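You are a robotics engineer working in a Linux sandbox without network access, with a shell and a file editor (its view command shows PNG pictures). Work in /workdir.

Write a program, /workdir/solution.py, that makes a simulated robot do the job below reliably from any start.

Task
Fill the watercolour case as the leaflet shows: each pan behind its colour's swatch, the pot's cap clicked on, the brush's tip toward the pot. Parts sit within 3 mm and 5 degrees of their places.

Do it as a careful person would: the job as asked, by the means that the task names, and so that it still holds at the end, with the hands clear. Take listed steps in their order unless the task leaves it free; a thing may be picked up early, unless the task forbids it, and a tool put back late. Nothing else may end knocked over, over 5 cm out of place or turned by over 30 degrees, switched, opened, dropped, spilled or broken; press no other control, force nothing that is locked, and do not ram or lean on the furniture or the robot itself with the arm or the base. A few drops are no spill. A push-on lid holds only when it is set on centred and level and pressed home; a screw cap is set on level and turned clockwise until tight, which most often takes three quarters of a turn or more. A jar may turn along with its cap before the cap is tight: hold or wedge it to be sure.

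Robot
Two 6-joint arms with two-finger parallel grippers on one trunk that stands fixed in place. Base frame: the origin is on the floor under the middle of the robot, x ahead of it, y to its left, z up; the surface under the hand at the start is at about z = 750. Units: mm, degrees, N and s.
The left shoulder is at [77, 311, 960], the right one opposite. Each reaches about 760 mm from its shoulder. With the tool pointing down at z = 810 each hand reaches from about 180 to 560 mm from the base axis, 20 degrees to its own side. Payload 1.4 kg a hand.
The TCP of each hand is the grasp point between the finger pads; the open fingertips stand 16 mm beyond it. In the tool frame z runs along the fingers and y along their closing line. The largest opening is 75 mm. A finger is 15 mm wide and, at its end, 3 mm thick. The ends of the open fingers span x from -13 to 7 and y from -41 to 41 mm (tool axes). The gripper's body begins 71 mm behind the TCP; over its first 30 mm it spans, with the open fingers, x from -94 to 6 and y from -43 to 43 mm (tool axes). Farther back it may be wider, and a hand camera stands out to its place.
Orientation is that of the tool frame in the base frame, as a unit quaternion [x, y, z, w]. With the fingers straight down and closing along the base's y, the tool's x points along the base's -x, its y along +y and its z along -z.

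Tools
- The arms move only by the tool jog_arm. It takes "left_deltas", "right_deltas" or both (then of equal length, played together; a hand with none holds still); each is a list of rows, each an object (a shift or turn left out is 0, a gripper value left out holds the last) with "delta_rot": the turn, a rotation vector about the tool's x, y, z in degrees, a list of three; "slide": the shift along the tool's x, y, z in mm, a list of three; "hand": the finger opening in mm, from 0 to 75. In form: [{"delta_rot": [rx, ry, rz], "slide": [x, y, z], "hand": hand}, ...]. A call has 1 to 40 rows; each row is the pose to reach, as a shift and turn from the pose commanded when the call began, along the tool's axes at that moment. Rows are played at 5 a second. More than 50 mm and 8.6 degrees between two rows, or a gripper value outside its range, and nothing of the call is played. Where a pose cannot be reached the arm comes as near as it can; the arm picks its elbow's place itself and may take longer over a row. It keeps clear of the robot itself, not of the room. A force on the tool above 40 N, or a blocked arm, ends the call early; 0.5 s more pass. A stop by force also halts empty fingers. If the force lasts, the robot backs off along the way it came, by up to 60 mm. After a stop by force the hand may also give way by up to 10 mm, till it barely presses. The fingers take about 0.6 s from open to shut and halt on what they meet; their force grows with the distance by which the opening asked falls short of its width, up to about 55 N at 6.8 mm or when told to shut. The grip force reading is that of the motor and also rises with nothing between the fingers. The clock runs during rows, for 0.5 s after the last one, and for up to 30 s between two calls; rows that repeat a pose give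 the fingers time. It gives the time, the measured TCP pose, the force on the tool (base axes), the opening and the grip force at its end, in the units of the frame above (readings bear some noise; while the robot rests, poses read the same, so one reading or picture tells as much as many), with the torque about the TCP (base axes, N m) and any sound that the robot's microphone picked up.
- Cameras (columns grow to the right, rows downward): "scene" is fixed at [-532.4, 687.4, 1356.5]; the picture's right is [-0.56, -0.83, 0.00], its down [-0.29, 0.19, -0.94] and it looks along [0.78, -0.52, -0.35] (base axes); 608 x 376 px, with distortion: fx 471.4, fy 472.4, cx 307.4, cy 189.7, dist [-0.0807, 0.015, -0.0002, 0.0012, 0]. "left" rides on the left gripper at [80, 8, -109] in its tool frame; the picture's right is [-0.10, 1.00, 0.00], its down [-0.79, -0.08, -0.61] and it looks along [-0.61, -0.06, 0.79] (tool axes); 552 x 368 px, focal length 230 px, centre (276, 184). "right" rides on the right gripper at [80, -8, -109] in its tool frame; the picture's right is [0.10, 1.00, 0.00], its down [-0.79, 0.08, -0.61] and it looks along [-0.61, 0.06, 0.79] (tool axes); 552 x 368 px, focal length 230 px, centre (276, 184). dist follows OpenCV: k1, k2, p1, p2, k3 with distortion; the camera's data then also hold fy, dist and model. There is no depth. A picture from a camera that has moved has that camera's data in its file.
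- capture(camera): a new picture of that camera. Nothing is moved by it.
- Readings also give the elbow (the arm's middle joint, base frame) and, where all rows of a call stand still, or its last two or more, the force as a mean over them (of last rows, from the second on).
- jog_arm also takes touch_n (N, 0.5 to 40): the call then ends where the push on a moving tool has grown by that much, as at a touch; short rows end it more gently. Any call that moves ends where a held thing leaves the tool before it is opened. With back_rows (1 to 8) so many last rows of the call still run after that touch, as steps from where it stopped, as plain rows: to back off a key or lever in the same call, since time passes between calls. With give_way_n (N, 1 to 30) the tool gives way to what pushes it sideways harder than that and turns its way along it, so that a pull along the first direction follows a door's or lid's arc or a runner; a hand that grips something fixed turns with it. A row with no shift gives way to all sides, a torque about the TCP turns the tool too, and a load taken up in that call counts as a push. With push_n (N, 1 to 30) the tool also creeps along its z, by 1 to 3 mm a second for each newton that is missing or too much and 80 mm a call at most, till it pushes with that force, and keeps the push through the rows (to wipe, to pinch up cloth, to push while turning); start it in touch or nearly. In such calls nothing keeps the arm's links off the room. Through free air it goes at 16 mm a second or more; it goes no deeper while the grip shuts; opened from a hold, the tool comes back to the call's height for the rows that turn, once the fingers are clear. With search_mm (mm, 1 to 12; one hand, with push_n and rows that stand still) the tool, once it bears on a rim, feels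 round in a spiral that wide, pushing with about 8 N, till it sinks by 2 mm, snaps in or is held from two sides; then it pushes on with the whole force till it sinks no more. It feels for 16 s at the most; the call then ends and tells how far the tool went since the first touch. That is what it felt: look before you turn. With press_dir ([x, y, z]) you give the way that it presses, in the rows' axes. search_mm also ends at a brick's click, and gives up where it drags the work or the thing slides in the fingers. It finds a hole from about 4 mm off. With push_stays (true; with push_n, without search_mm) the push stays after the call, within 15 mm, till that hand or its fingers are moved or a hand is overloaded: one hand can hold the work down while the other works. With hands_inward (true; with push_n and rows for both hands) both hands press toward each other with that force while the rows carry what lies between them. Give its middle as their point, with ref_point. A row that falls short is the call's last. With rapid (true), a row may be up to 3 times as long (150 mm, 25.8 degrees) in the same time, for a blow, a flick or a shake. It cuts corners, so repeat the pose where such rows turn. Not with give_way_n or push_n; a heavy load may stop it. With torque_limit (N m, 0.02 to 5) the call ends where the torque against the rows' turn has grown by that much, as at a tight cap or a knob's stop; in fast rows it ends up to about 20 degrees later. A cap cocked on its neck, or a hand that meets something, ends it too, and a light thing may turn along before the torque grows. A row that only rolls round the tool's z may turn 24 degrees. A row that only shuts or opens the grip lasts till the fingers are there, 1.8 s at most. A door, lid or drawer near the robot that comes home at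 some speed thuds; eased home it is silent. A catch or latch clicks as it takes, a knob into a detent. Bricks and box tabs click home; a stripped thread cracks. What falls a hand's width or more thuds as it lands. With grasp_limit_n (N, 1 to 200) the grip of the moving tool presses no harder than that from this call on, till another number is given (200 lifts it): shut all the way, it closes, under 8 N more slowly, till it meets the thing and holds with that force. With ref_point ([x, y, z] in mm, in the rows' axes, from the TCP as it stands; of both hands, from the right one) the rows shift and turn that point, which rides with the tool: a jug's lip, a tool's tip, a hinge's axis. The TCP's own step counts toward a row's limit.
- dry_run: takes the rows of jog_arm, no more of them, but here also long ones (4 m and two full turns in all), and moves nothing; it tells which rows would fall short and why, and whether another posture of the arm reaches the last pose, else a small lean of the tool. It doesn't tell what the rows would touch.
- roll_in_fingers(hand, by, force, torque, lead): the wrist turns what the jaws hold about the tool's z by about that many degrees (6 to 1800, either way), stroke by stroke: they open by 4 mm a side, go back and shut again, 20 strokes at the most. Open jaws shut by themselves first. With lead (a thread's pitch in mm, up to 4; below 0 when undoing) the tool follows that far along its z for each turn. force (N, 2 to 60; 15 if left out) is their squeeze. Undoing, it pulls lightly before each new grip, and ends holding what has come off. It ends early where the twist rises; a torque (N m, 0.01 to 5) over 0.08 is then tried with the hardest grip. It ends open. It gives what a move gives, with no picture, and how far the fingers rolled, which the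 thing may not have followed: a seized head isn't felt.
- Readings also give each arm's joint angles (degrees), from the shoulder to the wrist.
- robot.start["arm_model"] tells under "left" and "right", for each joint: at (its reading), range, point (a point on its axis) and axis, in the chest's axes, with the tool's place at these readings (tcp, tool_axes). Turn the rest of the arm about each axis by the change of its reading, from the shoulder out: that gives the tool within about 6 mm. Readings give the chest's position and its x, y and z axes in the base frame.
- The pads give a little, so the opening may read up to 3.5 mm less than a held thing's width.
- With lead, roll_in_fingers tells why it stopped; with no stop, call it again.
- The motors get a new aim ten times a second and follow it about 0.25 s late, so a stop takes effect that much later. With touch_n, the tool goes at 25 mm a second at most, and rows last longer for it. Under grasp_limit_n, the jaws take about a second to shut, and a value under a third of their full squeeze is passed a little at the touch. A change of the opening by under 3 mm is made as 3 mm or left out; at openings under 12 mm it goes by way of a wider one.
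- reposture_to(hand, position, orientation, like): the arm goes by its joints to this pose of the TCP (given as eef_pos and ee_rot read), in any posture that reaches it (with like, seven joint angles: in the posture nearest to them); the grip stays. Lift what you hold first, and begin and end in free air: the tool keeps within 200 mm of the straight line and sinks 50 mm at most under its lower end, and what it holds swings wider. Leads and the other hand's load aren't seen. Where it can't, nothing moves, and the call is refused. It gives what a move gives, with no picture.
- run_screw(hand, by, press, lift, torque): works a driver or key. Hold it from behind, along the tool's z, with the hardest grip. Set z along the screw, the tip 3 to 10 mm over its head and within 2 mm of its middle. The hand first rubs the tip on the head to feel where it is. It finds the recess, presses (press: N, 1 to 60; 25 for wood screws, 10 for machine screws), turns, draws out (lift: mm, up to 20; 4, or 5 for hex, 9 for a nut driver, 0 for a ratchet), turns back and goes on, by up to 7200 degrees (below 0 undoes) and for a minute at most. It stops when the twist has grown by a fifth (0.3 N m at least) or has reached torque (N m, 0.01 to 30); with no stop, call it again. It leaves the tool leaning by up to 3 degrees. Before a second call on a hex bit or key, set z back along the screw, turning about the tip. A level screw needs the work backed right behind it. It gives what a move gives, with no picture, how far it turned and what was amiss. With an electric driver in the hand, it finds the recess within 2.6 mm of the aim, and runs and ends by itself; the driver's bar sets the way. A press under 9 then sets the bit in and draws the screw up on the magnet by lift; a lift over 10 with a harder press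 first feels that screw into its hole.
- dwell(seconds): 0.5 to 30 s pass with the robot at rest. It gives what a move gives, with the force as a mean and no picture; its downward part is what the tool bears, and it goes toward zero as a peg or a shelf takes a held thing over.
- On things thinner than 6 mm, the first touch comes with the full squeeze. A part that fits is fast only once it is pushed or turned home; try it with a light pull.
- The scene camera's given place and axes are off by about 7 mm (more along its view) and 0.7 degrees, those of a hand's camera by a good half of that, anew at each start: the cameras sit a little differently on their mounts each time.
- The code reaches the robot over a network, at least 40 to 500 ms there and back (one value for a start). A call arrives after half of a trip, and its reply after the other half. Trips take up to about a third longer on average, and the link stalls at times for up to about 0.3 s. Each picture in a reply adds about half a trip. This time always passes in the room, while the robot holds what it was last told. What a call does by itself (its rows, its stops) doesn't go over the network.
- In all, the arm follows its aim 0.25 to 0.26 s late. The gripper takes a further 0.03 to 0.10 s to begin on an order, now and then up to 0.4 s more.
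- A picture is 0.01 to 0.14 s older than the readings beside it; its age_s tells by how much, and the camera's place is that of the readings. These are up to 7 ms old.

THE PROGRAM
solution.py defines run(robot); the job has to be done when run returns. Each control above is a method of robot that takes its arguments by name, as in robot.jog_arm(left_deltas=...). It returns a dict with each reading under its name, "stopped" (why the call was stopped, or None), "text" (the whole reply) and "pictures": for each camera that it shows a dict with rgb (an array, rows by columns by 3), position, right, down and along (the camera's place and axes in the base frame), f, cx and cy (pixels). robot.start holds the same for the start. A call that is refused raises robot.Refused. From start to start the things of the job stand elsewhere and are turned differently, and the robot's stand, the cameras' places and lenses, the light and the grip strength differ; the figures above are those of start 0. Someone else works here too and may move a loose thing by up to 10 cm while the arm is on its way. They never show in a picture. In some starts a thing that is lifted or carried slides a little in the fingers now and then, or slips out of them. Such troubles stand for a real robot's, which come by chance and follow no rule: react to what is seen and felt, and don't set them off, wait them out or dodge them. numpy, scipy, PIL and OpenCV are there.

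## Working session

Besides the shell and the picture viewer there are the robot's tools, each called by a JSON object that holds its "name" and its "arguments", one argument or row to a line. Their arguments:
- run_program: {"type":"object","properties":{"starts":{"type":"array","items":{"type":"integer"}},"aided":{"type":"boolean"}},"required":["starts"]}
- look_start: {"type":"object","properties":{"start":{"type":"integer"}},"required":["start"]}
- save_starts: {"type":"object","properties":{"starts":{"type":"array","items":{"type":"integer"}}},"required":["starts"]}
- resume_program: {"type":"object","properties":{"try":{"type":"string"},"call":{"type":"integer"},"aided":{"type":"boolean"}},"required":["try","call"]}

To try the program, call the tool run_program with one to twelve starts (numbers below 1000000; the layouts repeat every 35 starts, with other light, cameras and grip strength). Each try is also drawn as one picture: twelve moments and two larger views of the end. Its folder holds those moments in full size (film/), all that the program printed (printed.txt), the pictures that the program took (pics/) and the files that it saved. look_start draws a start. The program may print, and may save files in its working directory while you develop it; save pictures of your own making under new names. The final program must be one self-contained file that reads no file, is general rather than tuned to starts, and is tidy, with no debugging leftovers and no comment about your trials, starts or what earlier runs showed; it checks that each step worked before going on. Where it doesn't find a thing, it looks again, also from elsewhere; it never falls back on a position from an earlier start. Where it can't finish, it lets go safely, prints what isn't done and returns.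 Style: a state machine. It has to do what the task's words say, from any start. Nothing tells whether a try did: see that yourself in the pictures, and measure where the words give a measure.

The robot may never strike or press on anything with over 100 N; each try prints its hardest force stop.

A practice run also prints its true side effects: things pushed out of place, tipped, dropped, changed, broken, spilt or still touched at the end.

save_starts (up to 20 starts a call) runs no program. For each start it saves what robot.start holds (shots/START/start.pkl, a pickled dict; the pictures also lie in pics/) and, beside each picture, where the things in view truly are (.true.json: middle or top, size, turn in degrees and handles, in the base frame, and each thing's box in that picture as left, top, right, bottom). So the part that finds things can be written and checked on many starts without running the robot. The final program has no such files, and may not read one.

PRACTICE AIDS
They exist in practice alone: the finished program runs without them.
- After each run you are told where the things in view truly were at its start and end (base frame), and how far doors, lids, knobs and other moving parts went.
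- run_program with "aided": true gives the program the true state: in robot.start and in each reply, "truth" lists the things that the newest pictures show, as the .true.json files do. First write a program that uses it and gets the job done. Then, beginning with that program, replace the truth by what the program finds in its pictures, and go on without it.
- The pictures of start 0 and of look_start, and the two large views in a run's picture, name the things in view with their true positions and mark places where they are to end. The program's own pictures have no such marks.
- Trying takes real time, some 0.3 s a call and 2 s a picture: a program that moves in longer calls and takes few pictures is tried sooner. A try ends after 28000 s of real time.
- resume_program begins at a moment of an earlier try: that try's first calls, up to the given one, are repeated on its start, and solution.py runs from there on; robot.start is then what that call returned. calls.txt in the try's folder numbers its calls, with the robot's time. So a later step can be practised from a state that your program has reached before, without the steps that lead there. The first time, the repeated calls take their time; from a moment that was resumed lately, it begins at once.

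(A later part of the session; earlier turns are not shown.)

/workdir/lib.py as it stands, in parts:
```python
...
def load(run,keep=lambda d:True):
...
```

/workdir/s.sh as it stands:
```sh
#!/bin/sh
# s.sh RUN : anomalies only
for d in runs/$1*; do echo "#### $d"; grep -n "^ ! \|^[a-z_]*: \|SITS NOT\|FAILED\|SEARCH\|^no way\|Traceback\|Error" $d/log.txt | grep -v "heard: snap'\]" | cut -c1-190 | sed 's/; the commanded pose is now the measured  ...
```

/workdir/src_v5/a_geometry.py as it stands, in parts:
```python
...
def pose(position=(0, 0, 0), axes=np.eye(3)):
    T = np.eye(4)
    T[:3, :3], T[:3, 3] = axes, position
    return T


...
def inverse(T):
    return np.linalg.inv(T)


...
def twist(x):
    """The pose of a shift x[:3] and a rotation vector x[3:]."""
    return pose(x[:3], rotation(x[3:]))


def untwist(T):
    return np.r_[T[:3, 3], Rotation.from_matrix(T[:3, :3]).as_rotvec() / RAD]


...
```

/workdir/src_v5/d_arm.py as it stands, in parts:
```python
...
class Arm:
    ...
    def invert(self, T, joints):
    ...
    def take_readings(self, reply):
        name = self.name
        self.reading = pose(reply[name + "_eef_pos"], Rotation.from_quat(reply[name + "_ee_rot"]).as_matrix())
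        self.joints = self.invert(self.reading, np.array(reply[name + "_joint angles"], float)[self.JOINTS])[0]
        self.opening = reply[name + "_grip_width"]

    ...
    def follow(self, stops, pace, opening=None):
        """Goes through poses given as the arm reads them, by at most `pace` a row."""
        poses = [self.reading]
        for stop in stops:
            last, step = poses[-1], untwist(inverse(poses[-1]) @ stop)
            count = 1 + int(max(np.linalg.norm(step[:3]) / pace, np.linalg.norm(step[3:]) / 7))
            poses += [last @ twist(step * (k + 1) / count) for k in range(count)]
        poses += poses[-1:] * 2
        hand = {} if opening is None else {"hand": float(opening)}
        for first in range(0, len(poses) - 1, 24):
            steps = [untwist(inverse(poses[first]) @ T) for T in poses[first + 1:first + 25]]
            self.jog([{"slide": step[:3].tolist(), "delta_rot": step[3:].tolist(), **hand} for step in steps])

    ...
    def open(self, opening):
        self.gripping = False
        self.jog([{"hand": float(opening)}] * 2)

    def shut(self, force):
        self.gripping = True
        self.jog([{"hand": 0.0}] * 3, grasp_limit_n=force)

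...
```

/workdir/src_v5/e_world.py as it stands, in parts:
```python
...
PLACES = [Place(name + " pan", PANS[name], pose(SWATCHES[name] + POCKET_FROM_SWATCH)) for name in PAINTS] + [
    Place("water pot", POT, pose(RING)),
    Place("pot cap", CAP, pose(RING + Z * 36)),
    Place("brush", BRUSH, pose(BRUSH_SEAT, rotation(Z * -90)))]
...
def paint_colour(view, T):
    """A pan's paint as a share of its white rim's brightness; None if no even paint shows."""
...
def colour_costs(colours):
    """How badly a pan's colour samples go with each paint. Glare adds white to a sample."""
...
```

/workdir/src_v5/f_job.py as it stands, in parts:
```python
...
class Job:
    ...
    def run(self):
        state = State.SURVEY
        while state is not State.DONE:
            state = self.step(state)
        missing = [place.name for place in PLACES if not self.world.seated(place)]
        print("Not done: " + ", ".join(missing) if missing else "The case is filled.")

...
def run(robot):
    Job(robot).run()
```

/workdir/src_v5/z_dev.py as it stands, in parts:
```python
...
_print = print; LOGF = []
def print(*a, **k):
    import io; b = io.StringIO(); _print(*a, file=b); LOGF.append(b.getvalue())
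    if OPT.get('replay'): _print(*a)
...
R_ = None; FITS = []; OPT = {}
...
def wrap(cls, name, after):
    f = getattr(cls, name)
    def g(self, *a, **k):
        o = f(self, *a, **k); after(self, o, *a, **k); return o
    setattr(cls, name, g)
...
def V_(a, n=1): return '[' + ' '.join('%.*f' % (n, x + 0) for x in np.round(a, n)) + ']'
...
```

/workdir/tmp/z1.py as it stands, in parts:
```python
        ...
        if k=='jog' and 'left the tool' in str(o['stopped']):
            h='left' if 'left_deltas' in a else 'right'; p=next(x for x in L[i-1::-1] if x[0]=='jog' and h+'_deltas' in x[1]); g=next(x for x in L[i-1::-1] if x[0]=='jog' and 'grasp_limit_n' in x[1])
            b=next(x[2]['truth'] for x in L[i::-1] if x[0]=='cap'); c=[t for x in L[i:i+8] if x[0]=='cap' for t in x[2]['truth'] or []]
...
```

{"name": "run_program", "arguments": {
  "starts": [377,383,381,366],
  "aided": true
}}

```text
start 377: the program ran to its end; ended at 876 s after 565 calls; force stops 0; side effects: none; picture: runs/037_start377/film.png
truly, at the start (base frame, mm): yellow paint pan middle [570.0, -295.0, 769.0], turned -93.0 degrees; beige paint pan middle [490.0, 162.0, 769.0], turned -89.0 degrees; orange paint pan middle [502.0, -435.0, 769.0], turned -81.0 degrees; red paint pan middle [553.0, 233.0, 769.0], turned 135.0 degrees; pink paint pan middle [490.0, 95.0, 769.0], turned -100.0 degrees; purple paint pan middle [570.0, -362.0, 769.0], turned -82.0 degrees; blue paint pan middle [558.0, 157.0, 769.0], turned -17.0 degrees; teal paint pan middle [570.0, -429.0, 769.0], turned -92.0 degrees; green paint pan middle [490.0, -295.0, 769.0], turned -88.0 degrees; brown paint pan middle [570.0, 95.0, 769.0], turned -84.0 degrees; grey paint pan middle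 [490.0, -362.0, 769.0], turned -98.0 degrees; black paint pan middle [490.0, 229.0, 769.0], turned -99.0 degrees; water pot middle [660.0, -315.0, 782.0], turned -90.0 degrees; mop brush middle [670.0, 157.0, 778.0], turned 54.0 degrees; pot cap middle [660.0, -400.0, 767.0], turned -90.0 degrees; blue t-shirt middle [442.0, 691.0, 760.0], its own corners (two of the hem, then the upper outer ends) [[242.0, 842.0, 752.0], [265.0, 530.0, 752.0], [555.0, 479.0, 754.0], [539.0, 864.0, 751.0]], the middle of its top edge [550.0, 691.0, 752.0], 56% lying open
truly, at the end (base frame, mm): yellow paint pan middle [594.0, 13.0, 777.0], turned -90.0 degrees; beige paint pan middle [594.0, -19.0, 777.0], turned -90.0 degrees; orange paint pan middle [594.0, -51.0, 777.0], turned -90.0 degrees; red paint pan middle [594.0, -83.0, 777.0], turned 90.0 degrees; pink paint pan middle [594.0, -115.0, 777.0], turned -90.0 degrees; purple paint pan middle [594.0, -147.0, 777.0], turned -90.0 degrees; blue paint pan middle [524.0, 13.0, 777.0], turned -90.0 degrees; teal paint pan middle [524.0, -19.0, 777.0], turned -90.0 degrees; green paint pan middle [524.0, -51.0, 777.0], turned -90.0 degrees; brown paint pan middle [524.0, -83.0, 777.0], turned -90.0 degrees; grey paint pan middle [524.0, -115.0, 777.0], turned -90.0 degrees; black paint pan middle [524.0, -147.0, 777.0], turned -90.0 degrees; water pot middle [596.0, -201.0, 790.0], turned -86.0 degrees; mop brush middle [640.0, -109.0, 786.0], turned 0.0 degrees; pot cap middle [596.0, -201.0, 811.0], turned -101.0 degrees; blue t-shirt middle [442.0, 691.0, 760.0], its own corners (two of the hem, then the upper outer ends) [[242.0, 842.0, 752.0], [265.0, 530.0, 752.0], [555.0, 479.0, 754.0], [539.0, 864.0, 751.0]], the middle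 of its top edge [550.0, 691.0, 752.0], 56% lying open
The case is filled.
calls 565 pics 222 cpu 104 troubles 0

start 383: the program ran to its end; ended at 847 s after 491 calls; force stops 0; side effects: none; picture: runs/037_start383/film.png
truly, at the start (base frame, mm): yellow paint pan middle [520.0, -345.0, 769.0], turned -93.0 degrees; beige paint pan middle [440.0, 112.0, 769.0], turned -89.0 degrees; orange paint pan middle [421.0, -474.0, 769.0], turned -19.0 degrees; red paint pan middle [515.0, 198.0, 769.0], turned -16.0 degrees; pink paint pan middle [432.0, 28.0, 769.0], turned 137.0 degrees; purple paint pan middle [520.0, -412.0, 769.0], turned -82.0 degrees; blue paint pan middle [520.0, 112.0, 769.0], turned -94.0 degrees; teal paint pan middle [521.0, -487.0, 769.0], turned 72.0 degrees; green paint pan middle [422.0, -340.0, 769.0], turned -172.0 degrees; brown paint pan middle [512.0, 29.0, 769.0], turned 150.0 degrees; grey paint pan middle [440.0, -412.0, 769.0], turned -98.0 degrees; black paint pan middle [440.0, 179.0, 769.0], turned -99.0 degrees; water pot middle [610.0, -365.0, 782.0], turned -90.0 degrees; mop brush middle [620.0, 107.0, 778.0], turned 53.0 degrees; pot cap middle [610.0, -450.0, 767.0], turned -90.0 degrees; blue t-shirt middle [392.0, 641.0, 760.0], its own corners (two of the hem, then the upper outer ends) [[192.0, 792.0, 752.0], [215.0, 480.0, 752.0], [505.0, 429.0, 754.0], [489.0, 814.0, 751.0]], the middle of its top edge [500.0, 641.0, 752.0], 56% lying open
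truly, at the end (base frame, mm): yellow paint pan middle [544.0, -38.0, 777.0], turned -90.0 degrees; beige paint pan middle [544.0, -70.0, 777.0], turned -90.0 degrees; orange paint pan middle [544.0, -102.0, 777.0], turned -90.0 degrees; red paint pan middle [544.0, -134.0, 777.0], turned -90.0 degrees; pink paint pan middle [544.0, -166.0, 777.0], turned 90.0 degrees; purple paint pan middle [544.0, -198.0, 777.0], turned -90.0 degrees; blue paint pan middle [474.0, -38.0, 777.0], turned -90.0 degrees; teal paint pan middle [474.0, -70.0, 777.0], turned 90.0 degrees; green paint pan middle [474.0, -102.0, 777.0], turned 90.0 degrees; brown paint pan middle [474.0, -133.0, 777.0], turned 90.0 degrees; grey paint pan middle [474.0, -165.0, 777.0], turned -90.0 degrees; black paint pan middle [474.0, -198.0, 777.0], turned -90.0 degrees; water pot middle [546.0, -252.0, 790.0], turned -99.0 degrees; mop brush middle [590.0, -157.0, 786.0], turned 180.0 degrees; pot cap middle [546.0, -252.0, 811.0], turned -56.0 degrees; blue t-shirt middle [392.0, 641.0, 760.0], its own corners (two of the hem, then the upper outer ends) [[192.0, 792.0, 752.0], [215.0, 480.0, 752.0], [505.0, 429.0, 754.0], [489.0, 814.0, 751.0]], the middle of its top edge [500.0, 641.0, 752.0], 56% lying open
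The case is filled.
calls 491 pics 198 cpu 99 troubles 0

start 381: the program ran to its end; ended at 805 s after 510 calls; force stops 0; side effects: none; picture: runs/037_start381/film.png
truly, at the start (base frame, mm): yellow paint pan middle [520.0, -145.0, 769.0], turned -93.0 degrees; beige paint pan middle [441.0, 299.0, 769.0], turned -159.0 degrees; orange paint pan middle [459.0, -280.0, 769.0], turned -82.0 degrees; red paint pan middle [524.0, 365.0, 769.0], turned -162.0 degrees; pink paint pan middle [440.0, 245.0, 769.0], turned -100.0 degrees; purple paint pan middle [520.0, -212.0, 769.0], turned -82.0 degrees; blue paint pan middle [520.0, 312.0, 769.0], turned -94.0 degrees; teal paint pan middle [520.0, -279.0, 769.0], turned -92.0 degrees; green paint pan middle [456.0, -127.0, 769.0], turned 44.0 degrees; brown paint pan middle [520.0, 245.0, 769.0], turned -84.0 degrees; grey paint pan middle [440.0, -212.0, 769.0], turned -98.0 degrees; black paint pan middle [440.0, 379.0, 769.0], turned -99.0 degrees; water pot middle [603.0, -150.0, 782.0], turned 78.0 degrees; mop brush middle [620.0, 307.0, 778.0], turned 54.0 degrees; pot cap middle [610.0, -250.0, 767.0], turned -90.0 degrees; blue t-shirt middle [392.0, 841.0, 760.0], its own corners (two of the hem, then the upper outer ends) [[192.0, 992.0, 752.0], [215.0, 680.0, 752.0], [505.0, 629.0, 754.0], [489.0, 1014.0, 751.0]], the middle of its top edge [500.0, 841.0, 752.0], 56% lying open
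truly, at the end (base frame, mm): yellow paint pan middle [544.0, 163.0, 777.0], turned -90.0 degrees; beige paint pan middle [545.0, 131.0, 777.0], turned -90.0 degrees; orange paint pan middle [544.0, 99.0, 777.0], turned -90.0 degrees; red paint pan middle [544.0, 67.0, 777.0], turned 90.0 degrees; pink paint pan middle [545.0, 35.0, 777.0], turned -90.0 degrees; purple paint pan middle [544.0, 3.0, 777.0], turned -90.0 degrees; blue paint pan middle [474.0, 163.0, 777.0], turned -90.0 degrees; teal paint pan middle [475.0, 131.0, 777.0], turned -90.0 degrees; green paint pan middle [474.0, 99.0, 777.0], turned 90.0 degrees; brown paint pan middle [475.0, 67.0, 777.0], turned -90.0 degrees; grey paint pan middle [474.0, 35.0, 777.0], turned -90.0 degrees; black paint pan middle [474.0, 3.0, 777.0], turned -90.0 degrees; water pot middle [546.0, -51.0, 790.0], turned 83.0 degrees; mop brush middle [590.0, 42.0, 786.0], turned 0.0 degrees; pot cap middle [546.0, -51.0, 811.0], turned -61.0 degrees
The case is filled.
calls 510 pics 208 cpu 171 troubles 0

start 366: the program ran to its end; ended at 723 s after 491 calls; force stops 0; side effects: none; picture: runs/037_start366/film.png
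truly, at the start (base frame, mm): yellow paint pan middle [521.0, -235.0, 769.0], turned -2.0 degrees; beige paint pan middle [440.0, 212.0, 769.0], turned -89.0 degrees; orange paint pan middle [440.0, -379.0, 769.0], turned -87.0 degrees; red paint pan middle [520.0, 279.0, 769.0], turned -83.0 degrees; pink paint pan middle [440.0, 145.0, 769.0], turned -100.0 degrees; purple paint pan middle [520.0, -312.0, 769.0], turned -82.0 degrees; blue paint pan middle [520.0, 212.0, 769.0], turned -94.0 degrees; teal paint pan middle [520.0, -379.0, 769.0], turned -92.0 degrees; green paint pan middle [440.0, -245.0, 769.0], turned -88.0 degrees; brown paint pan middle [520.0, 145.0, 769.0], turned -84.0 degrees; grey paint pan middle [440.0, -312.0, 769.0], turned -98.0 degrees; black paint pan middle [449.0, 263.0, 769.0], turned 178.0 degrees; water pot middle [610.0, -265.0, 782.0], turned -90.0 degrees; mop brush middle [620.0, 207.0, 778.0], turned 54.0 degrees; pot cap middle [627.0, -364.0, 767.0], turned 173.0 degrees; blue t-shirt middle [392.0, 741.0, 760.0], its own corners (two of the hem, then the upper outer ends) [[192.0, 892.0, 752.0], [215.0, 580.0, 752.0], [505.0, 529.0, 754.0], [489.0, 914.0, 751.0]], the middle of its top edge [500.0, 741.0, 752.0], 56% lying open
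truly, at the end (base frame, mm): yellow paint pan middle [544.0, 63.0, 777.0], turned -90.0 degrees; beige paint pan middle [545.0, 31.0, 777.0], turned -90.0 degrees; orange paint pan middle [545.0, -1.0, 777.0], turned -90.0 degrees; red paint pan middle [544.0, -33.0, 777.0], turned -90.0 degrees; pink paint pan middle [544.0, -65.0, 777.0], turned -90.0 degrees; purple paint pan middle [544.0, -98.0, 777.0], turned -90.0 degrees; blue paint pan middle [475.0, 63.0, 777.0], turned -90.0 degrees; teal paint pan middle [475.0, 31.0, 777.0], turned -90.0 degrees; green paint pan middle [474.0, -1.0, 777.0], turned -90.0 degrees; brown paint pan middle [474.0, -33.0, 777.0], turned -90.0 degrees; grey paint pan middle [474.0, -66.0, 777.0], turned -90.0 degrees; black paint pan middle [474.0, -98.0, 777.0], turned -90.0 degrees; water pot middle [547.0, -152.0, 790.0], turned -72.0 degrees; mop brush middle [590.0, -59.0, 786.0], turned 0.0 degrees; pot cap middle [547.0, -152.0, 811.0], turned 171.0 degrees; blue t-shirt middle [392.0, 741.0, 760.0], its own corners (two of the hem, then the upper outer ends) [[192.0, 892.0, 752.0], [215.0, 580.0, 752.0], [505.0, 529.0, 754.0], [489.0, 914.0, 751.0]], the middle of its top edge [500.0, 741.0, 752.0], 56% lying open
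The case is filled.
calls 491 pics 198 cpu 84 troubles 0
```

```bash
cd /workdir && ./s.sh 037; grep -n "PLAN" runs/037_start377/log.txt | cut -c1-120; ls runs/036_start377/pics/*.png | sed 's/.*\///; s/.png//' | tr '\n' ' ' | cut -c1-1500; echo; cat runs/036_start377/pics/100_*.json | head -50; cat pic.py; sed -n 1,60p lib.py
```

```text
#### runs/037_start366
#### runs/037_start377
237:   #418 A1.0 q0.89 s0.38 RELOC FAILED [-160.3 103.8 -19.0 0.5] t0 q0.00/0.00 fz-19.0 miss [-2.7 1.1 47.9] err[-0.3 -96.2 -0.4]
238:== SEARCH black pan #418 t 634.0
240: ! searched black pan [-158 199 -19 0 0 4] true ([410.0, 100.0, 759.0], -86.0, 0) err[2.3 -0.8 0.0]
310:   #555 A1.4 q0.88 s0.51 SITS NOT brush [-1.8 2.4 -1.5 0.0 4.4 3.8] q0.97/0.81 seated 0.80 askew 0.65 err[2.4 2.3 -1.5] TILT90
#### runs/037_start381
259:no way to take the pot cap
260:== SEARCH pot cap #445 t 645.5
263: ! searched pot cap [89 -302 -9 0 0 -180] true ([610.0, -250.0, 767.0], -90.0, 0) err[-0.7 -1.5 0.0]
#### runs/037_start383
261:   #435 none q0.00 s0.00 RELOC FAILED [103.4 264.2 10.1 -90.0] t1 q0.66/0.51 fz14.1 miss [0.1 2.9 0.2] err[3.4 6.2 0.7] TILT90
262:pick: the part has gone
264:== SEARCH brush #437 t 703.0
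266: ! searched brush [101 256 9 0 0 -90] true ([620.0, 107.0, 778.0], 4.0, 90) err[0.6 -1.6 0.0] TILT90
272:   #451 none q0.00 s0.00 RELOC FAILED [98.2 259.2 17.3 -90.9] t0 q0.76/0.56 fz16.7 miss [-0.6 0.3 0.3] err[-1.8 1.2 7.9] TILT90
273:pick: the part has gone
275:== SEARCH brush #453 t 747.9
277: ! searched brush [101 259 9 0 0 -90] true ([620.0, 107.0, 778.0], 4.0, 90) err[0.6 0.6 0.0] TILT90
289:   #481 A1.2 q0.96 s0.54 SITS NOT brush [-3.5 0.3 0.9 0.0 8.2 5.7] q0.89/0.75 seated 0.72 askew 0.56 err[0.3 1.0 0.9] TILT90
34:== PLAN yellow pan right cost 7.4 pitch 34 open 41  cpu 1.3
49:== PLAN beige pan left cost 0.8 pitch 6 open 41 SPARE t0>0 w27 cpu 0.6
57:== PLAN beige pan right cost 6.5 pitch 34 open 41  cpu 0.3
69:== PLAN orange pan right cost 6.0 pitch 34 open 41  cpu 0.3
82:== PLAN red pan left cost 1.9 pitch 12 open 41 SPARE t0>0 w27 cpu 0.6
90:== PLAN red pan right cost 5.2 pitch 29 open 41  cpu 0.3
105:== PLAN pink pan left cost 1.3 pitch 6 open 41 SPARE t0>0 w27 cpu 0.9
113:== PLAN pink pan right cost 5.0 pitch 29 open 41  cpu 0.3
127:== PLAN purple pan right cost 4.4 pitch 24 open 41  cpu 0.4
143:== PLAN blue pan left cost 4.4 pitch 18 open 54 SPARE t0>0 w40 cpu 1.7
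151:== PLAN blue pan left cost 3.5 pitch 24 open 41  cpu 0.5
165:== PLAN teal pan right cost 4.0 pitch 24 open 41  cpu 0.5
177:== PLAN green pan right cost 3.5 pitch 18 open 41  cpu 0.4
191:== PLAN brown pan left cost 3.7 pitch 24 open 41 SPARE t0>0 w27 cpu 1.8
199:== PLAN brown pan right cost 3.5 pitch 12 open 41  cpu 0.4
214:== PLAN grey pan right cost 2.6 pitch 12 open 41  cpu 0.2
226:== PLAN black pan left cost 0.8 pitch 6 open 41 SPARE t0>0 w27 cpu 0.4
235:== PLAN black pan right cost 2.8 pitch 12 open 41  cpu 0.2
241:== PLAN black pan right cost 4.4 pitch 24 open 41  cpu 0.5
257:== PLAN water pot right cost 4.5 pitch 34 open 54  cpu 4.7
271:== PLAN pot cap right cost 5.7 pitch 34 open 57  cpu 3.1
290:== PLAN brush left cost 4.5 pitch 30 open 24  -43.0 32.0 40.0 cpu 3.3
000_left 000_right 000_scene 005_left 007_left 010_left 011_left 013_left 016_left 018_left 021_left 023_left 030_right 032_right 035_right 036_right 038_right 041_right 043_right 046_right 048_right 051_right 053_right 055_right 058_right 062_right 064_right 066_right 069_right 071_right 075_right 077_right 083_right 090_left 092_left 094_left 096_left 099_left 102_left 105_left 107_left 109_left 111_left 113_left 118_left 120_left 123_left 125_left 127_left 131_left 136_left 142_right 147_left 152_right 157_left 162_right 167_left 172_right 177_left 182_right 186_left 191_right 196_left 200_right 205_left 210_right 213_right 215_right 217_right 219_right 224_right 226_right 228_right 230_right 232_right 234_right 236_right 240_right 245_left 247_left 249_left 251_left 253_left 257_left 262_left 267_right 269_right 272_right 274_right 277_right 279_right 281_right 283_right 285_right 287_right 291_right 296_left 298_left 300_left 302_left 305_left 310_left 315_right 317_right 319_right 321_right 324_right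 326_right 328_right 330_right 333_right 335_right 339_right 341_right 343_right 345_right 347_right 350_right 352_right 354_right 359_right 362_left 365_left 367_left 369_left 371_left 374_left 379_left 381_left 383_left 385_left 388_left 391_left 393_left 395_left 399_left 403_right 405_right 407_right 409_right 414_right 416_right 418_right 422_right 424_right 426_right 428_right 430_right 433_right 435_right 438_right 440_right 442_right 444_right 446_right 450_right 455

# pic.py run n1 n2 ... : raw pictures by call number; env CROP, SC, NC
import sys,os,pickle,cv2,numpy as np
start,LOG=pickle.load(open(f'/workdir/runs/{sys.argv[1]}/rec.pkl','rb')); ims=[]; sc=float(os.environ.get('SC',1))
for n in map(int,sys.argv[2:]):
    while LOG[n-1][0]!='cap': n+=1
    im=np.ascontiguousarray(cv2.imdecode(LOG[n-1][2]['pic']['rgb'],1)[:,:,::-1])
    if os.environ.get('CROP'): x0,y0,x1,y1=map(int,os.environ['CROP'].split(',')); im=im[y0:y1,x0:x1]
    im=cv2.resize(im,None,fx=sc,fy=sc,interpolation=cv2.INTER_CUBIC); cv2.putText(im,str(n),(5,22),0,0.7,(0,0,255),2); ims.append(im)
nc=min(len(ims),int(os.environ.get('NC',3)))
while len(ims)%nc: ims.append(ims[0]*0)
cv2.imwrite('/workdir/tmp/a.png',np.vstack([np.hstack(ims[i:i+nc]) for i in range(0,len(ims),nc)]))
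# exec this: current src + load(run) -> {n: View with .d}, draw(), sheet()
import os,sys,pickle,time,glob
exec(''.join(open('/workdir/src/'+f).read() for f in sorted(os.listdir('/workdir/src')) if f.endswith('.py') and f[0]!='z'))
np.set_printoptions(precision=2,suppress=True,linewidth=220)
SH=dict(Pan=PAN,Pot=POT,Cap=CAP,Brush=BRUSH,**PANS)
def load(run,keep=lambda d:True):
    start,LOG=pickle.load(open(f'/workdir/runs/{run}/rec.pkl','rb')); out={}
    casts={}
    for d in pickle.load(open(f'/workdir/runs/{run}/views.pkl','rb')):
        cam=LOG[d['n']-1][1]['camera']; first=d['anchored'] and cam not in casts
        if not keep(d) and not first: continue
        p=dict(LOG[d['n']-1][2]['pic']); p['rgb']=cv2.imdecode(p['rgb'],1)
        if first:
            v=View(p,np.ones(3),d['tool'],d['mount'],d['opening']); casts[cam]=colour_cast(v,d['case']); v.run=run; v.d=d; v.truth=LOG[d['n']-1][2]['truth']; true_pose(v,'brush')
        if not keep(d): continue
        v=View(p,casts.get(cam,np.ones(3)),d['tool'],d['mount'],d['opening']); v.rgb=p['rgb']; v.cam=cam; v.d=d; v.run=run; v.n=d['n']; v.truth=LOG[d['n']-1][2]['truth']; v.anchored=d['anchored']; out[d['n']]=v
    return out
def world_of(v):
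    w=World(); w.case=w.ground=v.d['case']
    for k,T,p in v.d['things']:
        t=Thing(SH[k],T); t.place=next((q for q in PLACES if q.name==p),None); w.things.append(t); t.shape=t.place.shape if t.place else t.shape
        if v.d['hold'] is not None and np.allclose(T,v.d['thing']): w.held,w.hold=t,v.d['hold']
    return w
def draw(v,items,crop=(190,70,370,250),sc=2.8,screens=lambda v:[],label=''):
    im=cv2.resize(np.ascontiguousarray(v.rgb[:,:,::-1]),None,fx=sc,fy=sc,interpolation=cv2.INTER_CUBIC)
    for T,ef in items:
        E=moved(T,ef(v,apply(inverse(T),v.camera[:3,3]))); E=E[v.shows(E[:,:3],screens(v))]
        if not len(E): continue
        n,t,s=v.match(E,1.5); uv=v.project(E[:,:3]); ok=(s>0)&(np.abs(((uv-t)*n).sum(1))<0.7)
        for q,g,e in zip(uv,ok,E): cv2.circle(im,tuple(np.round(((q+0.5)*sc-0.5)*4).astype(int)),4,(0,200,0) if g else (0,0,255) if e[13] else (255,0,0),-1,cv2.LINE_AA,2)
    x0,y0=[int(a*sc) for a in crop[:2]]; im=im[y0:y0+round((crop[3]-crop[1])*sc),x0:x0+round((crop[2]-crop[0])*sc)].copy(); cv2.putText(im,'%s %d %s'%(v.run[9:],v.n,label),(5,22),0,0.6,(0,0,255),2); return im
def sheet(ims,nc=3):
    ims=list(ims)
    while len(ims)%nc: ims.append(ims[0]*0)
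    cv2.imwrite('/workdir/tmp/a.png',np.vstack([np.hstack(ims[i:i+nc]) for i in range(0,len(ims),nc)]))
def true_pose(v,name):
    """True pose in the world frame of the view (None if not listed or tilted)."""
    key={'brush':'mop brush'}.get(name,name.replace(' pan',' paint pan'))
    t=[x for x in v.truth or [] if x['name']==key]; c=[x for x in v.truth or [] if 'case' in x['name']]
    if c: CASES[v.run]=c[0]
    if not t or t[0]['tilt']>2 or v.run not in CASES: return None
    c,t=CASES[v.run],t[0]; C=pose((*c['centre'][:2],768.6),rotation(Z*(c['yaw']+90)))
    h=0 if name=='brush' else t['size'][2]/2
    return v.d['case']@inverse(C)@pose(np.array(t['centre'])-Z*h,rotation(Z*(t['yaw']+90)))
CASES={}
def job_of(v):
    class R: start=pickle.load(open(f'/workdir/runs/{v.run}/rec.pkl','rb'))[0]
    j=Job(R); j.world=world_of(v); return j
def true_centre(v,key):
    t=[x for x in v.truth or [] if x['name']==key]; true_pose(v,'brush')
    if not t or v.run not in CASES: return None
    c=CASES[v.run]; return apply(v.d['case']@inverse(pose((*c['centre'][:2],768.6),rotation(Z*(c['yaw']+90)))),t[0]['centre'])cat: 'runs/036_start377/pics/100_*.json': No such file or directory
```

```bash
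cd /workdir && cat > tmp/raw.py <<'E'
# raw.py RUN n...: the program's own pictures by call number
import sys,glob,cv2,numpy as np,os
ims=[]; sc=float(os.environ.get('SC',0.8))
for n in sys.argv[2:]:
    f=glob.glob(f'/workdir/runs/{sys.argv[1]}/pics/{int(n):03d}_*.png')[0]
    im=cv2.resize(cv2.imread(f),None,fx=sc,fy=sc,interpolation=cv2.INTER_AREA); cv2.putText(im,os.path.basename(f)[:-4],(5,20),0,0.6,(0,0,255),2); ims.append(im)
while len(ims)%3: ims.append(ims[0]*0)
cv2.imwrite('/workdir/tmp/a.png',np.vstack([np.hstack(ims[i:i+3]) for i in range(0,len(ims),3)]))
E
python tmp/raw.py 036_start377 113 118 120 123 127 131 136 142 147 152 157 210; sed -n 45,68p runs/037_start377/log.txt; sed -n 128,150p runs/036_start377/calls.txt | tr '\n' ';'
```

```text
   #58 A1.0 q0.94 s0.34 hold [1.4 -0.7 -0.1] q0.97/0.75 at [0.4 -0.6 7.5 -0.1 0.0 -0.2] err[0.4 0.5 -0.9]
   #60 A0.3 q0.90 s0.33 hold [1.2 -1.1 0.7] q0.93/0.71 at [0.8 0.1 1.9 -0.8 -1.0 -0.1] err[0.6 0.3 -0.5]
== CHECK yellow pan #63 t 100.1
   #64 A0.9 q0.99 s0.40 sits yellow pan [-1.2 0.3 0.0 0.0 0.1 -0.7] q1.00/0.83 seated 0.83 askew 0.86 err[-1.3 0.4 0.6]
== PLAN beige pan left cost 0.8 pitch 6 open 41 SPARE t0>0 w27 cpu 0.6
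== PICK beige pan #64 t 100.1
   #68 A2.7 q0.74 s0.41 reloc [-79.8 262.8 -8.2 -179.0] t0 q1.00/0.83 fz-7.2 miss [-3.3 4.4 47.9] err[0.2 0.8 0.4]
   #70 A1.5 q0.68 s0.32 reloc [-79.7 262.0 -8.6 -179.5] t0 q1.00/0.80 fz-8.7 miss [1.2 0.4 17.4] err[0.3 0.0 0.0]
   #72 A1.0 q0.76 s0.32 reloc [-79.5 262.6 -8.1 -178.9] t0 q0.91/0.72 fz-7.3 miss [0.0 -0.2 -0.3] err[0.5 0.6 0.5]
   #74 A0.5 q0.75 s0.30 hold [0.1 -2.3 0.2] q1.00/0.68 w 26.4 err[-0.7 0.6 -0.3]
== SET_ASIDE beige pan #75 t 122.0
   #82 A1.2 q0.91 s0.34 reloc [-158.9 101.8 -18.3 0.1] t0 q1.00/0.84 fz-17.8 err[0.1 -0.2 0.3]
== PLAN beige pan right cost 6.5 pitch 34 open 41  cpu 0.3
== PICK beige pan #82 t 131.3
   #87 none q0.77 s0.23 reloc [-158.2 107.7 -17.2 0.3] t0 q1.00/0.93 fz-17.5 miss [-3.7 4.0 45.7] err[0.8 5.7 1.4]
   #89 none q0.50 s0.10 reloc [-155.8 107.6 -18.3 -0.1] t0 q1.00/0.88 fz-18.2 miss [-0.3 0.3 17.8] err[3.1 5.6 0.3]
   #91 none q0.58 s0.07 reloc [-156.3 107.9 -18.7 -0.1] t0 q1.00/0.82 fz-18.7 miss [-0.3 0.3 1.1] err[2.7 5.9 -0.1]
   #93 none q0.61 s0.07 hold [-0.4 -0.1 0.0] q0.97/0.80 w 26.1 err[3.0 6.7 -0.1]
== PUT beige pan #94 t 153.4
   #96 A1.7 q0.97 s0.41 hold [-0.4 -0.1 0.1] q0.99/0.82 at [-1.8 0.2 29.4 0.4 -0.3 -0.4] err[0.1 0.1 0.0]
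   #98 A0.9 q0.98 s0.40 hold [-0.2 0.0 -0.1] q0.99/0.81 at [-0.7 0.5 8.0 -0.3 0.2 0.5] err[-0.7 0.6 -0.4]
   #100 A0.3 q0.97 s0.38 hold [-0.3 -0.1 0.1] q0.96/0.84 at [0.5 -0.2 1.2 -0.2 -0.1 0.0] err[0.4 -0.1 -0.2]
== CHECK beige pan #103 t 165.7
   #104 A2.6 q0.98 s0.47 sits beige pan [-1.2 -0.3 0.0 0.0 0.0 -0.2] q1.00/0.84 seated 0.84 askew 0.88 err[-1.3 -0.3 0.6]
128 214.2 s jog_arm;129 215.1 s jog_arm;130 220.6 s jog_arm;131 220.7 s capture;132 226.9 s jog_arm;133 232.3 s jog_arm;134 233.3 s jog_arm;135 233.3 s capture;136 239.2 s jog_arm;137 240.2 s jog_arm;138 245.6 s jog_arm;139 245.7 s capture;140 251.8 s jog_arm;141 257.3 s jog_arm;142 258.3 s jog_arm;143 258.4 s capture;144 264.2 s jog_arm;145 265.2 s jog_arm;146 270.7 s jog_arm;147 270.8 s capture;148 276.7 s jog_arm;149 282.2 s jog_arm;150 283.2 s jog_arm;
```

View /workdir/tmp/a.png

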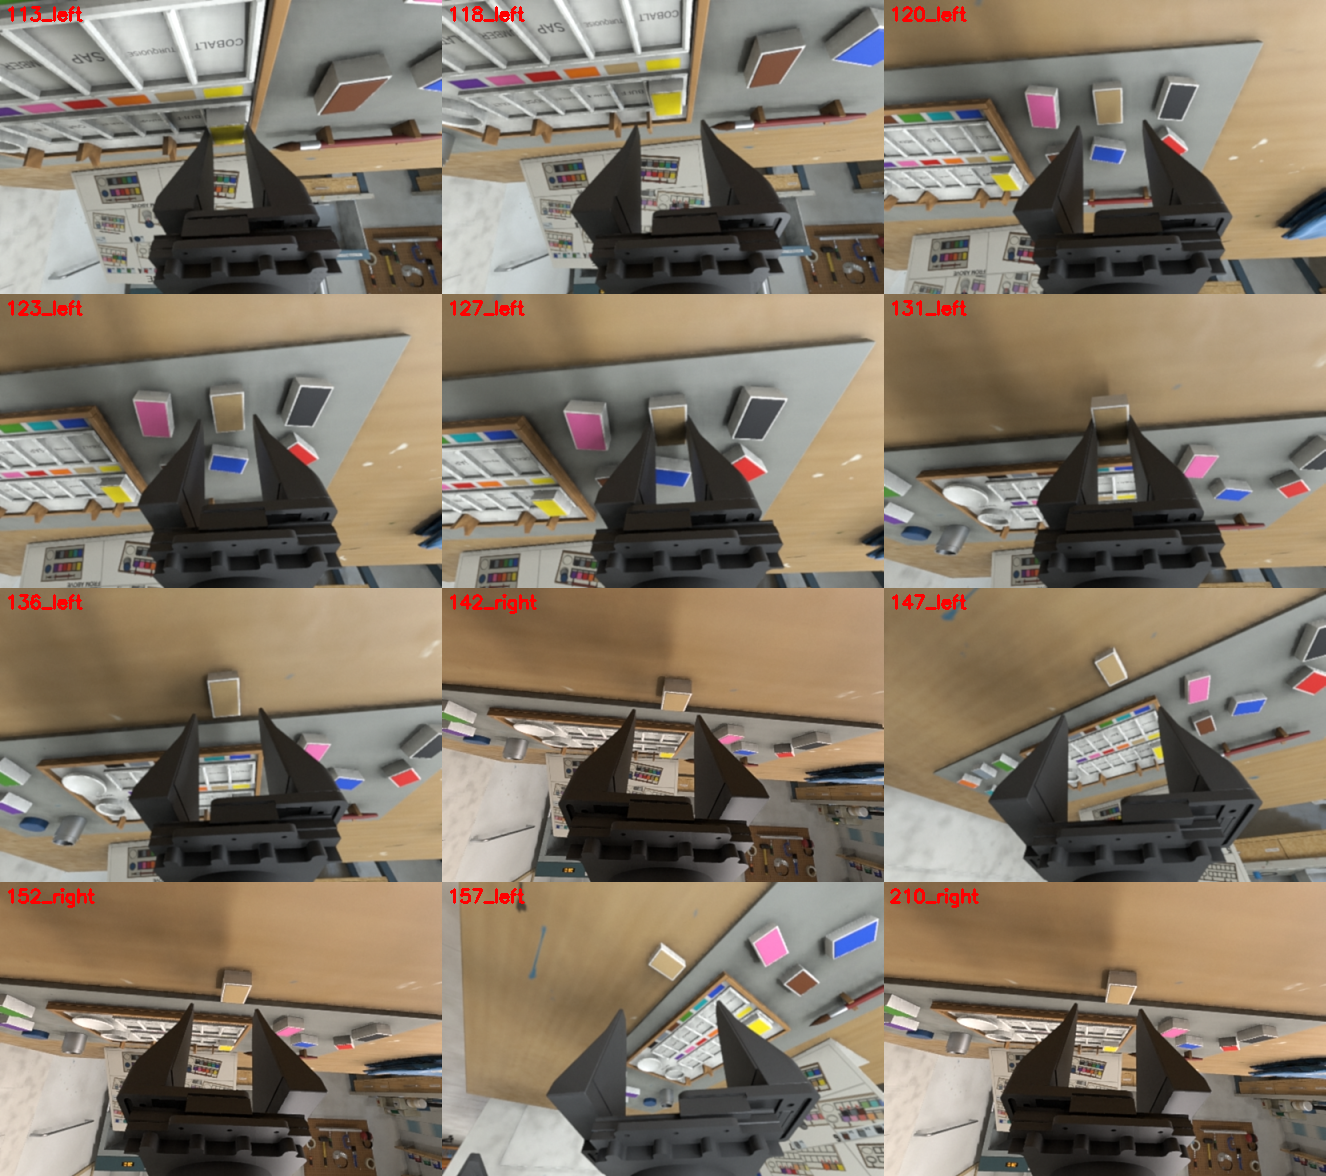

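```bash
cd /workdir && cat runs/036_start377/pics/142_right.json; echo; cat runs/037_start377/pics/000_right.json; python - <<'E'
import pickle
st,log=pickle.load(open('/workdir/runs/037_start377/rec.pkl','rb'))
print(st.keys()); print({k:v for k,v in log[0][2].items() if k not in('truth','text')}); print({k:v for k,v in log[3][2]['pic'].items() if k!='rgb'})
E
cat replay.py; grep -c capture runs/036_start377/calls.txt; ls runs/036_start377/pics/*.png | wc -l
```

```text
{"position": [237.0, -16.1, 861.5], "right": [-0.1111, 0.9925, -0.051], "down": [0.2881, 0.0813, 0.9541], "along": [0.9511, 0.0912, -0.2949], "f": 229.9, "cx": 276.0, "cy": 184.0, "age_s": 0.04}
{"position": [169.9, -481.4, 1138.3], "right": [-0.0911, 0.9957, -0.0125], "down": [0.7878, 0.0797, 0.6108], "along": [0.6092, 0.0458, -0.7917], "f": 229.9, "cx": 276.0, "cy": 184.0, "age_s": 0.033}dict_keys(['stopped', 'text', 'clock', 'left_eef_pos', 'left_ee_rot', 'left_force', 'left_ft_torque', 'left_grip_width', 'left_gripper_force', 'left_joint angles', 'left_elbow', 'right_eef_pos', 'right_ee_rot', 'right_force', 'right_ft_torque', 'right_grip_width', 'right_gripper_force', 'right_joint angles', 'right_elbow', 'chest position', 'chest axes', 'truth', 'pictures', 'arm_model'])
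{'stopped': None, 'clock': 5.4, 'left_eef_pos': [449.8, 34.9, 912.6], 'left_ee_rot': [0.13, 0.979, -0.021, 0.154], 'left_force': [-5.2, 2.1, -0.3], 'left_ft_torque': [-0.03, 0.04, -0.03], 'left_grip_width': 75.0, 'left_gripper_force': 0.0, 'left_joint angles': [34.5, 39.8, 0.0, 65.7, 57.5, 95.7, 18.6], 'left_elbow': [216.3, 193.0, 1163.0], 'right_eef_pos': [249.9, -476.0, 1029.0], 'right_ee_rot': [0.002, 1.0, -0.005, -0.001], 'right_force': [0.3, -0.8, 1.1], 'right_ft_torque': [-0.04, 0.0, -0.02], 'right_grip_width': 75.0, 'right_gripper_force': 0.1, 'right_joint angles': [-36.7, 5.1, 0.0, 88.0, 86.6, 90.5, -36.4], 'right_elbow': [95.1, -325.8, 1222.9], "left joints allow a turn about the tool's z of": [140.0, -100.0], 'chest position': [-0.1, -0.1, 960.0], 'chest axes': [[1.0, 0.0, 0.0], [0.0, 1.0, 0.0], [0.0, 0.0, 1.0]]}
{'position': array([345.2,  72.6, 990.4]), 'right': array([0.353 , 0.9352, 0.0266]), 'down': array([ 0.5161, -0.2183,  0.8283]), 'along': array([ 0.7805, -0.2787, -0.5597]), 'f': 229.9, 'cx': 276.0, 'cy': 184.0, 'age_s': 0.045}
# replay.py run [call numbers to draw...]   env OPT='dict(...)'; uses the current src with the recorded replies
import sys,os,pickle
run_,nums=sys.argv[1],[int(a) for a in sys.argv[2:]]
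if os.environ.get('OWN'):
    exec(open(f'/workdir/runs/{run_}/solution.py').read())
    if 'VIEWS' not in globals(): exec('VIEWS = []'+open('/workdir/src/z_dev.py').read().split('VIEWS = []')[1])
else: exec(''.join(open('/workdir/src/'+f).read() for f in sorted(os.listdir('/workdir/src')) if f.endswith('.py')))
start,LOG=pickle.load(open(f'/workdir/runs/{run_}/rec.pkl','rb'))
class End(BaseException): pass
class Fake:
    Refused=ZeroDivisionError
    def __init__(s): s.start=start; s.i=0; s.last=dict(start)
    def jog_arm(s,**k):
        if s.i<len(LOG) and LOG[s.i][0]=='jog':
            s.last=LOG[s.i][2]; s.i+=1; R_.n=s.i-1; return s.last
        R_.n=s.i-1; return dict(s.last,stopped=None,text='')
    def capture(s,camera):
        while s.i<len(LOG) and LOG[s.i][0]=='jog':
            s.last=LOG[s.i][2]; s.i+=1
            for a in OPT['job'].arms: a.take_readings(s.last)
        if s.i>=len(LOG) or LOG[s.i][1]['camera']!=camera or (nums and s.i>=max(nums)): raise End
        p=dict(LOG[s.i][2]['pic']); p['rgb']=cv2.imdecode(p['rgb'],1); s.i+=1; R_.n=s.i-1
        return dict(pictures={camera:p},truth=LOG[s.i-1][2]['truth'])
def _cap(self):
    p=self.robot.capture(camera=self.name)["pictures"][self.name]; return View(p,self.cast,self.tool,self.mount,self.opening)
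Arm.capture=_cap
OPT.update(replay=1,keep=1); OPT.update(eval(os.environ.get('OPT','{}')))
DRAW={}
_f2=fit
def fit(views,edges_from,guess,slack,*a,**k):
    o=_f2(views,edges_from,guess,slack,*a,**k)
    if R_.n in nums:
        v=views[-1]; sc=float(os.environ.get('SC',1.5)); im=DRAW.setdefault(R_.n,cv2.resize(np.ascontiguousarray(v.rgb[:,:,::-1]),None,fx=sc,fy=sc,interpolation=cv2.INTER_CUBIC))
        if o.quality>=float(os.environ.get('Q',0.3)) and not (tuple(slack)==UPRIGHT and not os.environ.get('ALL')):
            scr=a[3] if len(a)>3 else k.get('screens',View.hand)
            E=moved(o.pose,edges_from(v,apply(inverse(o.pose),v.camera[:3,3]))); E=E[v.shows(E[:,:3],scr(v))]
            if len(E):
                n,t,s=v.match(E,1.5); uv=v.project(E[:,:3]); ok=(s>0)&(np.abs(((uv-t)*n).sum(1))<0.7)
                for q,g,e in zip(uv,ok,E): cv2.circle(im,tuple(np.round(((q+0.5)*sc-0.5)*4).astype(int)),4,(0,200,0) if g else (0,0,255) if e[13] else (255,0,0),-1,cv2.LINE_AA,2)
        if os.environ.get('V'): print('      fit',edges_from.__qualname__,C_(OPT['job'],o.pose).round(1),'q%.2f s%.2f'%(o.quality,o.support),o.spread.round(2))
    return o
if __name__=='__main__':
    try: run(Fake())
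    except End: pass
    if os.environ.get('OWN') and not nums: pickle.dump(VIEWS,open(f'/workdir/runs/{run_}/views.pkl','wb'))
    if DRAW:
        ims=[]
        for n in sorted(DRAW):
            im=DRAW[n]
            if os.environ.get('CROP'): x0,y0,x1,y1=[int(float(a)*float(os.environ.get('SC',1.5))) for a in os.environ['CROP'].split(',')]; im=im[y0:y1,x0:x1].copy()
            cv2.putText(im,str(n),(5,22),0,0.7,(0,0,255),2); ims.append(im)
        nc=min(len(ims),int(os.environ.get('NC',2)))
        while len(ims)%nc: ims.append(ims[0]*0)
        cv2.imwrite('/workdir/tmp/a.png',np.vstack([np.hstack(ims[i:i+nc]) for i in range(0,len(ims),nc)]))
235
238
```

```bash
cd /workdir && cat > tmp/rp.py <<'E'
# rp.py RUN last_picture [hook.py]: replays a final-build try from its saved pictures
import sys,os,pickle,glob,json
exec(''.join(open('/workdir/src/'+f).read() for f in sorted(os.listdir('/workdir/src')) if f.endswith('.py')))
run_,last=sys.argv[1],int(sys.argv[2])
start=pickle.load(open(glob.glob('/workdir/runs/037_start%s/rec.pkl'%run_.split('start')[1])[0],'rb'))[0]
files=sorted(glob.glob(f'/workdir/runs/{run_}/pics/*.png'))[3:]
class End(BaseException): pass
def campose(p): return twist(untwist(pose(p['position'],np.transpose([p['right'],p['down'],p['along']]))))
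def toolpose(r,n): return pose(r[n+'_eef_pos'],Rotation.from_quat(r[n+'_ee_rot']).as_matrix())
MOUNT={n:inverse(toolpose(start,n))@campose(start['pictures'][n]) for n in('left','right')}
class Fake:
    Refused=ZeroDivisionError
    def __init__(s): s.start=start; s.last=dict(start)
    def put(s,n,T):
        a=next(a for a in OPT['job'].arms if a.name==n)
        s.last[n+'_eef_pos']=T[:3,3]; s.last[n+'_ee_rot']=Rotation.from_matrix(T[:3,:3]).as_quat()
        s.last[n+'_joint angles']=np.insert(a.invert(T,np.array([20,50,70,50,90,0.]))[0],2,0)
    def jog_arm(s,**k):
        n='left' if 'left_deltas' in k else 'right'; row=k[n+'_deltas'][-1]
        s.put(n,toolpose(s.last,n)@twist(np.r_[row.get('slide',[0,0,0]),row.get('delta_rot',[0,0,0])]))
        if 'hand' in row: s.last[n+'_grip_width']=row['hand'] if 'grasp_limit_n' not in k else OPT['job'].way.grip.width-0.9
        return dict(s.last,stopped=None,text='',heard='snap' if 'push_n' in k else None)
    def capture(s,camera):
        f=files.pop(0); num=int(os.path.basename(f)[:3])
        if camera not in os.path.basename(f) or num>last: _print('END at',f,camera); raise End
        p=json.load(open(f[:-3]+'json')); p['rgb']=cv2.imread(f)[:,:,::-1].copy(); R_.n=num-1
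        s.put(camera,campose(p)@inverse(MOUNT[camera]))
        next(a for a in OPT['job'].arms if a.name==camera).take_readings(s.last)
        return dict(pictures={camera:p},truth=None)
OPT.update(replay=1)
if sys.argv[3:]: exec(open(sys.argv[3]).read())
try: run(Fake())
except End: pass
E
cat > tmp/h1.py <<'E'
def rec_(s,o,v,shape,T):
    if R_.n>135 and isinstance(shape,Pan):
        c=paint_colour(v,T); print('    record',V_(untwist(inverse(s.case)@T)[[0,1,2,5]]),c,None if c is None else (PLACES[colour_costs([c]).argmin()].name,colour_costs([c])[:3]))
wrap(World,'record',rec_)
E
OMP_NUM_THREADS=1 python tmp/rp.py 036_start377 170 tmp/h1.py 2>&1 | tail -75 | cut -c1-200
```

```text
   #21 none q0.61 s0.14
   #23 none q0.73 s0.19
   mount q0.87
   #36 A9.6 q0.99 s0.84
   #38 A1.1 q0.94 s0.74
   #41 A1.5 q0.97 s0.77
   #43 A1.0 q0.91 s0.51
   #46 A2.0 q0.89 s0.18
   #48 A1.1 q0.93 s0.18
left err [ 2.3   1.6  -1.02 -1.23  1.05  2.38  0.52 20.96  4.79] n 4 mount [-5.44  2.2  -2.82  0.1  -0.08  0.14]
right err [-2.47 -0.31  0.49  1.22 -0.1   1.86 -9.01 18.81 -4.05] n 4 mount [-3.41  2.16 -5.67  0.26  0.3   0.07]
   yellow pan [   0.  -194.9   -8.6  177.2] n3 c0.70
   beige pan [ -80.3  263.8   -8.6 -179.1] n2 c0.23
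   orange pan [ -68.5 -335.5   -8.6    8.9] n2 c0.49
   red pan [-16.8 334.8  -8.6  45.3] n3 c0.45
   pink pan [-80.2 196.1  -8.6 170.5] n2 c0.25
   purple pan [  -0.  -262.    -8.6    8.1] n4 c0.37
   blue pan [-12.  258.4  -8.6  72.7] n4 c1.16
   teal pan [   0.1 -329.    -8.6  178.3] n4 c0.57
   green pan [ -80.6 -195.3   -8.6 -178.3] n3 c0.36
   brown pan [  0.2 196.1  -8.6   7. ] n5 c0.29
   grey pan [ -80.6 -262.    -8.6  171.7] n2 c0.12
   black pan [-79.9 333.3  -8.6 171.1] n1 c0.52
   water pot [  90.6 -214.7   -8.6   10.9] n3 c0.00
   pot cap [  90.9 -300.    -8.6  131.7] n4 c0.00
   brush [101.1 260.7   9.4 -90.6] n1 c0.00
   things 15
== PLAN yellow pan right cost 2.0 pitch 12 open 41 SPARE t0>0 w27 cpu 1.8
== PICK yellow pan #48 t 0.0
   #51 A1.4 q0.90 s0.26 reloc [0.5 -195.4 -8.7 176.8] t0 q1.00/0.82 fz-8.8 miss [-7.9 0.1 47.6] 
   #53 A0.5 q0.85 s0.21 reloc [1.0 -195.4 -8.9 176.8] t0 q0.99/0.80 fz-9.2 miss [-5.0 -0.5 19.0] 
   #55 A0.5 q0.85 s0.16 reloc [0.2 -195.3 -8.6 176.6] t0 q0.99/0.78 fz-8.6 miss [-5.7 -0.3 0.2] 
   #58 A0.6 q0.85 s0.16 reloc [0.7 -195.7 -8.7 176.8] t0 q0.95/0.72 fz-8.7 miss [-4.5 -0.1 0.1] 
   #62 A2.4 q0.85 s0.35 RELOC FAILED [0.7 -195.7 -8.7 176.8] t0 q0.00/0.00 fz-8.7 miss [35.6 -306.3 17.6] 
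pick: the part has gone
== RECOVER yellow pan #62 t 0.0
== SEARCH yellow pan #63 t 0.0
   #64 A4.0 q0.84 s0.33
   #66 A3.2 q0.84 s0.34
   #69 A3.4 q0.84 s0.32
   #71 A3.7 q0.82 s0.33
   #75 A1.1 q0.95 s0.76
   #77 none q0.48 s0.13
   #83 A4.4 q0.78 s0.25
 ! searched yellow pan [-169 89 -19 0 0 178] true None 
== PLAN yellow pan left cost 6.8 pitch 34 open 41  cpu 0.8
== PICK yellow pan #83 t 0.0
   #90 none q0.73 s0.21 reloc [-169.4 86.7 -17.5 179.7] t1 q1.00/0.88 fz-17.1 miss [1.4 -13.2 44.6] 
   #92 none q0.67 s0.11 reloc [-169.0 87.1 -17.7 179.3] t0 q1.00/0.86 fz-17.8 miss [-0.2 -2.4 16.9] 
   #94 none q0.81 s0.07 reloc [-170.3 87.4 -17.6 179.2] t0 q1.00/0.78 fz-17.6 miss [1.5 1.4 -2.0] 
   #96 none q0.82 s0.07 reloc [-170.6 87.2 -17.4 179.1] t0 q0.93/0.77 fz-17.3 miss [0.7 1.3 -1.0] 
   #99 A0.8 q0.81 s0.07 hold [0.9 -1.4 -0.5] q0.97/0.67 w 26.1 
== PUT yellow pan #100 t 0.0
   #102 A1.4 q1.00 s0.37 hold [1.0 -1.4 -0.9] q0.86/0.67 at [-0.4 -0.1 30.0 0.5 0.5 0.1] 
   #105 A0.5 q0.95 s0.35 hold [1.3 -1.1 -1.5] q0.91/0.65 at [-0.9 -1.3 7.1 -0.3 0.6 -0.6] 
   #107 A1.4 q0.96 s0.34 hold [1.4 -1.2 -1.4] q0.97/0.68 at [-0.9 -1.4 6.4 -0.2 0.5 -0.6] 
   #109 A0.6 q0.95 s0.34 hold [1.4 -1.1 -1.5] q0.95/0.66 at [-0.3 -0.4 6.5 -0.1 0.6 -0.7] 
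   #111 A1.8 q0.87 s0.32 hold [1.1 -1.3 -1.0] q0.96/0.66 at [0.5 0.7 3.3 0.2 -0.4 -0.2] 
   #113 A0.3 q0.83 s0.28 hold [0.9 -1.6 -0.3] q0.96/0.65 at [0.4 0.4 2.1 -0.1 -1.0 0.2] 
== CHECK yellow pan #116 t 0.0
   #118 A0.9 q0.97 s0.41 sits yellow pan [-1.0 0.5 -0.2 0.0 0.2 -0.7] q0.92/0.74 seated 0.74 askew 0.81 
== PLAN beige pan left cost 0.8 pitch 6 open 41 SPARE t0>0 w27 cpu 0.4
== PICK beige pan #118 t 0.0
   #120 A1.8 q0.73 s0.38 reloc [-79.5 262.5 -8.3 -179.3] t0 q1.00/0.80 fz-7.6 miss [-1.2 -1.6 47.1] 
   #123 A1.6 q0.71 s0.33 reloc [-79.5 261.9 -8.7 -179.1] t0 q1.00/0.78 fz-8.8 miss [0.4 1.4 18.5] 
   #125 A1.3 q0.75 s0.31 reloc [-79.4 262.7 -8.2 -179.3] t0 q0.91/0.75 fz-7.6 miss [0.2 0.6 0.3] 
   #127 none q0.71 s0.29 hold [-0.7 -1.0 0.2] q0.92/0.67 w 26.1 
== SET_ASIDE beige pan #128 t 0.0
   #136 A0.8 q0.89 s0.33 reloc [-158.8 101.3 -18.3 0.1] t0 q0.97/0.80 fz-17.8 
== PLAN beige pan right cost 6.4 pitch 34 open 41  cpu 0.2
== PICK beige pan #136 t 0.0
    record [-159.8 106.3 -18.6 -179.0] [0.92 0.79 0.59] ('beige pan', array([1.34, 0.08, 0.97]))
   #142 none q0.62 s0.21 reloc [-159.8 106.3 -17.1 1.0] t0 q1.00/0.89 fz-17.6 miss [-6.9 11.4 52.1] 
END at /workdir/runs/036_start377/pics/147_left.png right
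calls 143 pics 49 cpu 18 troubles 0
```

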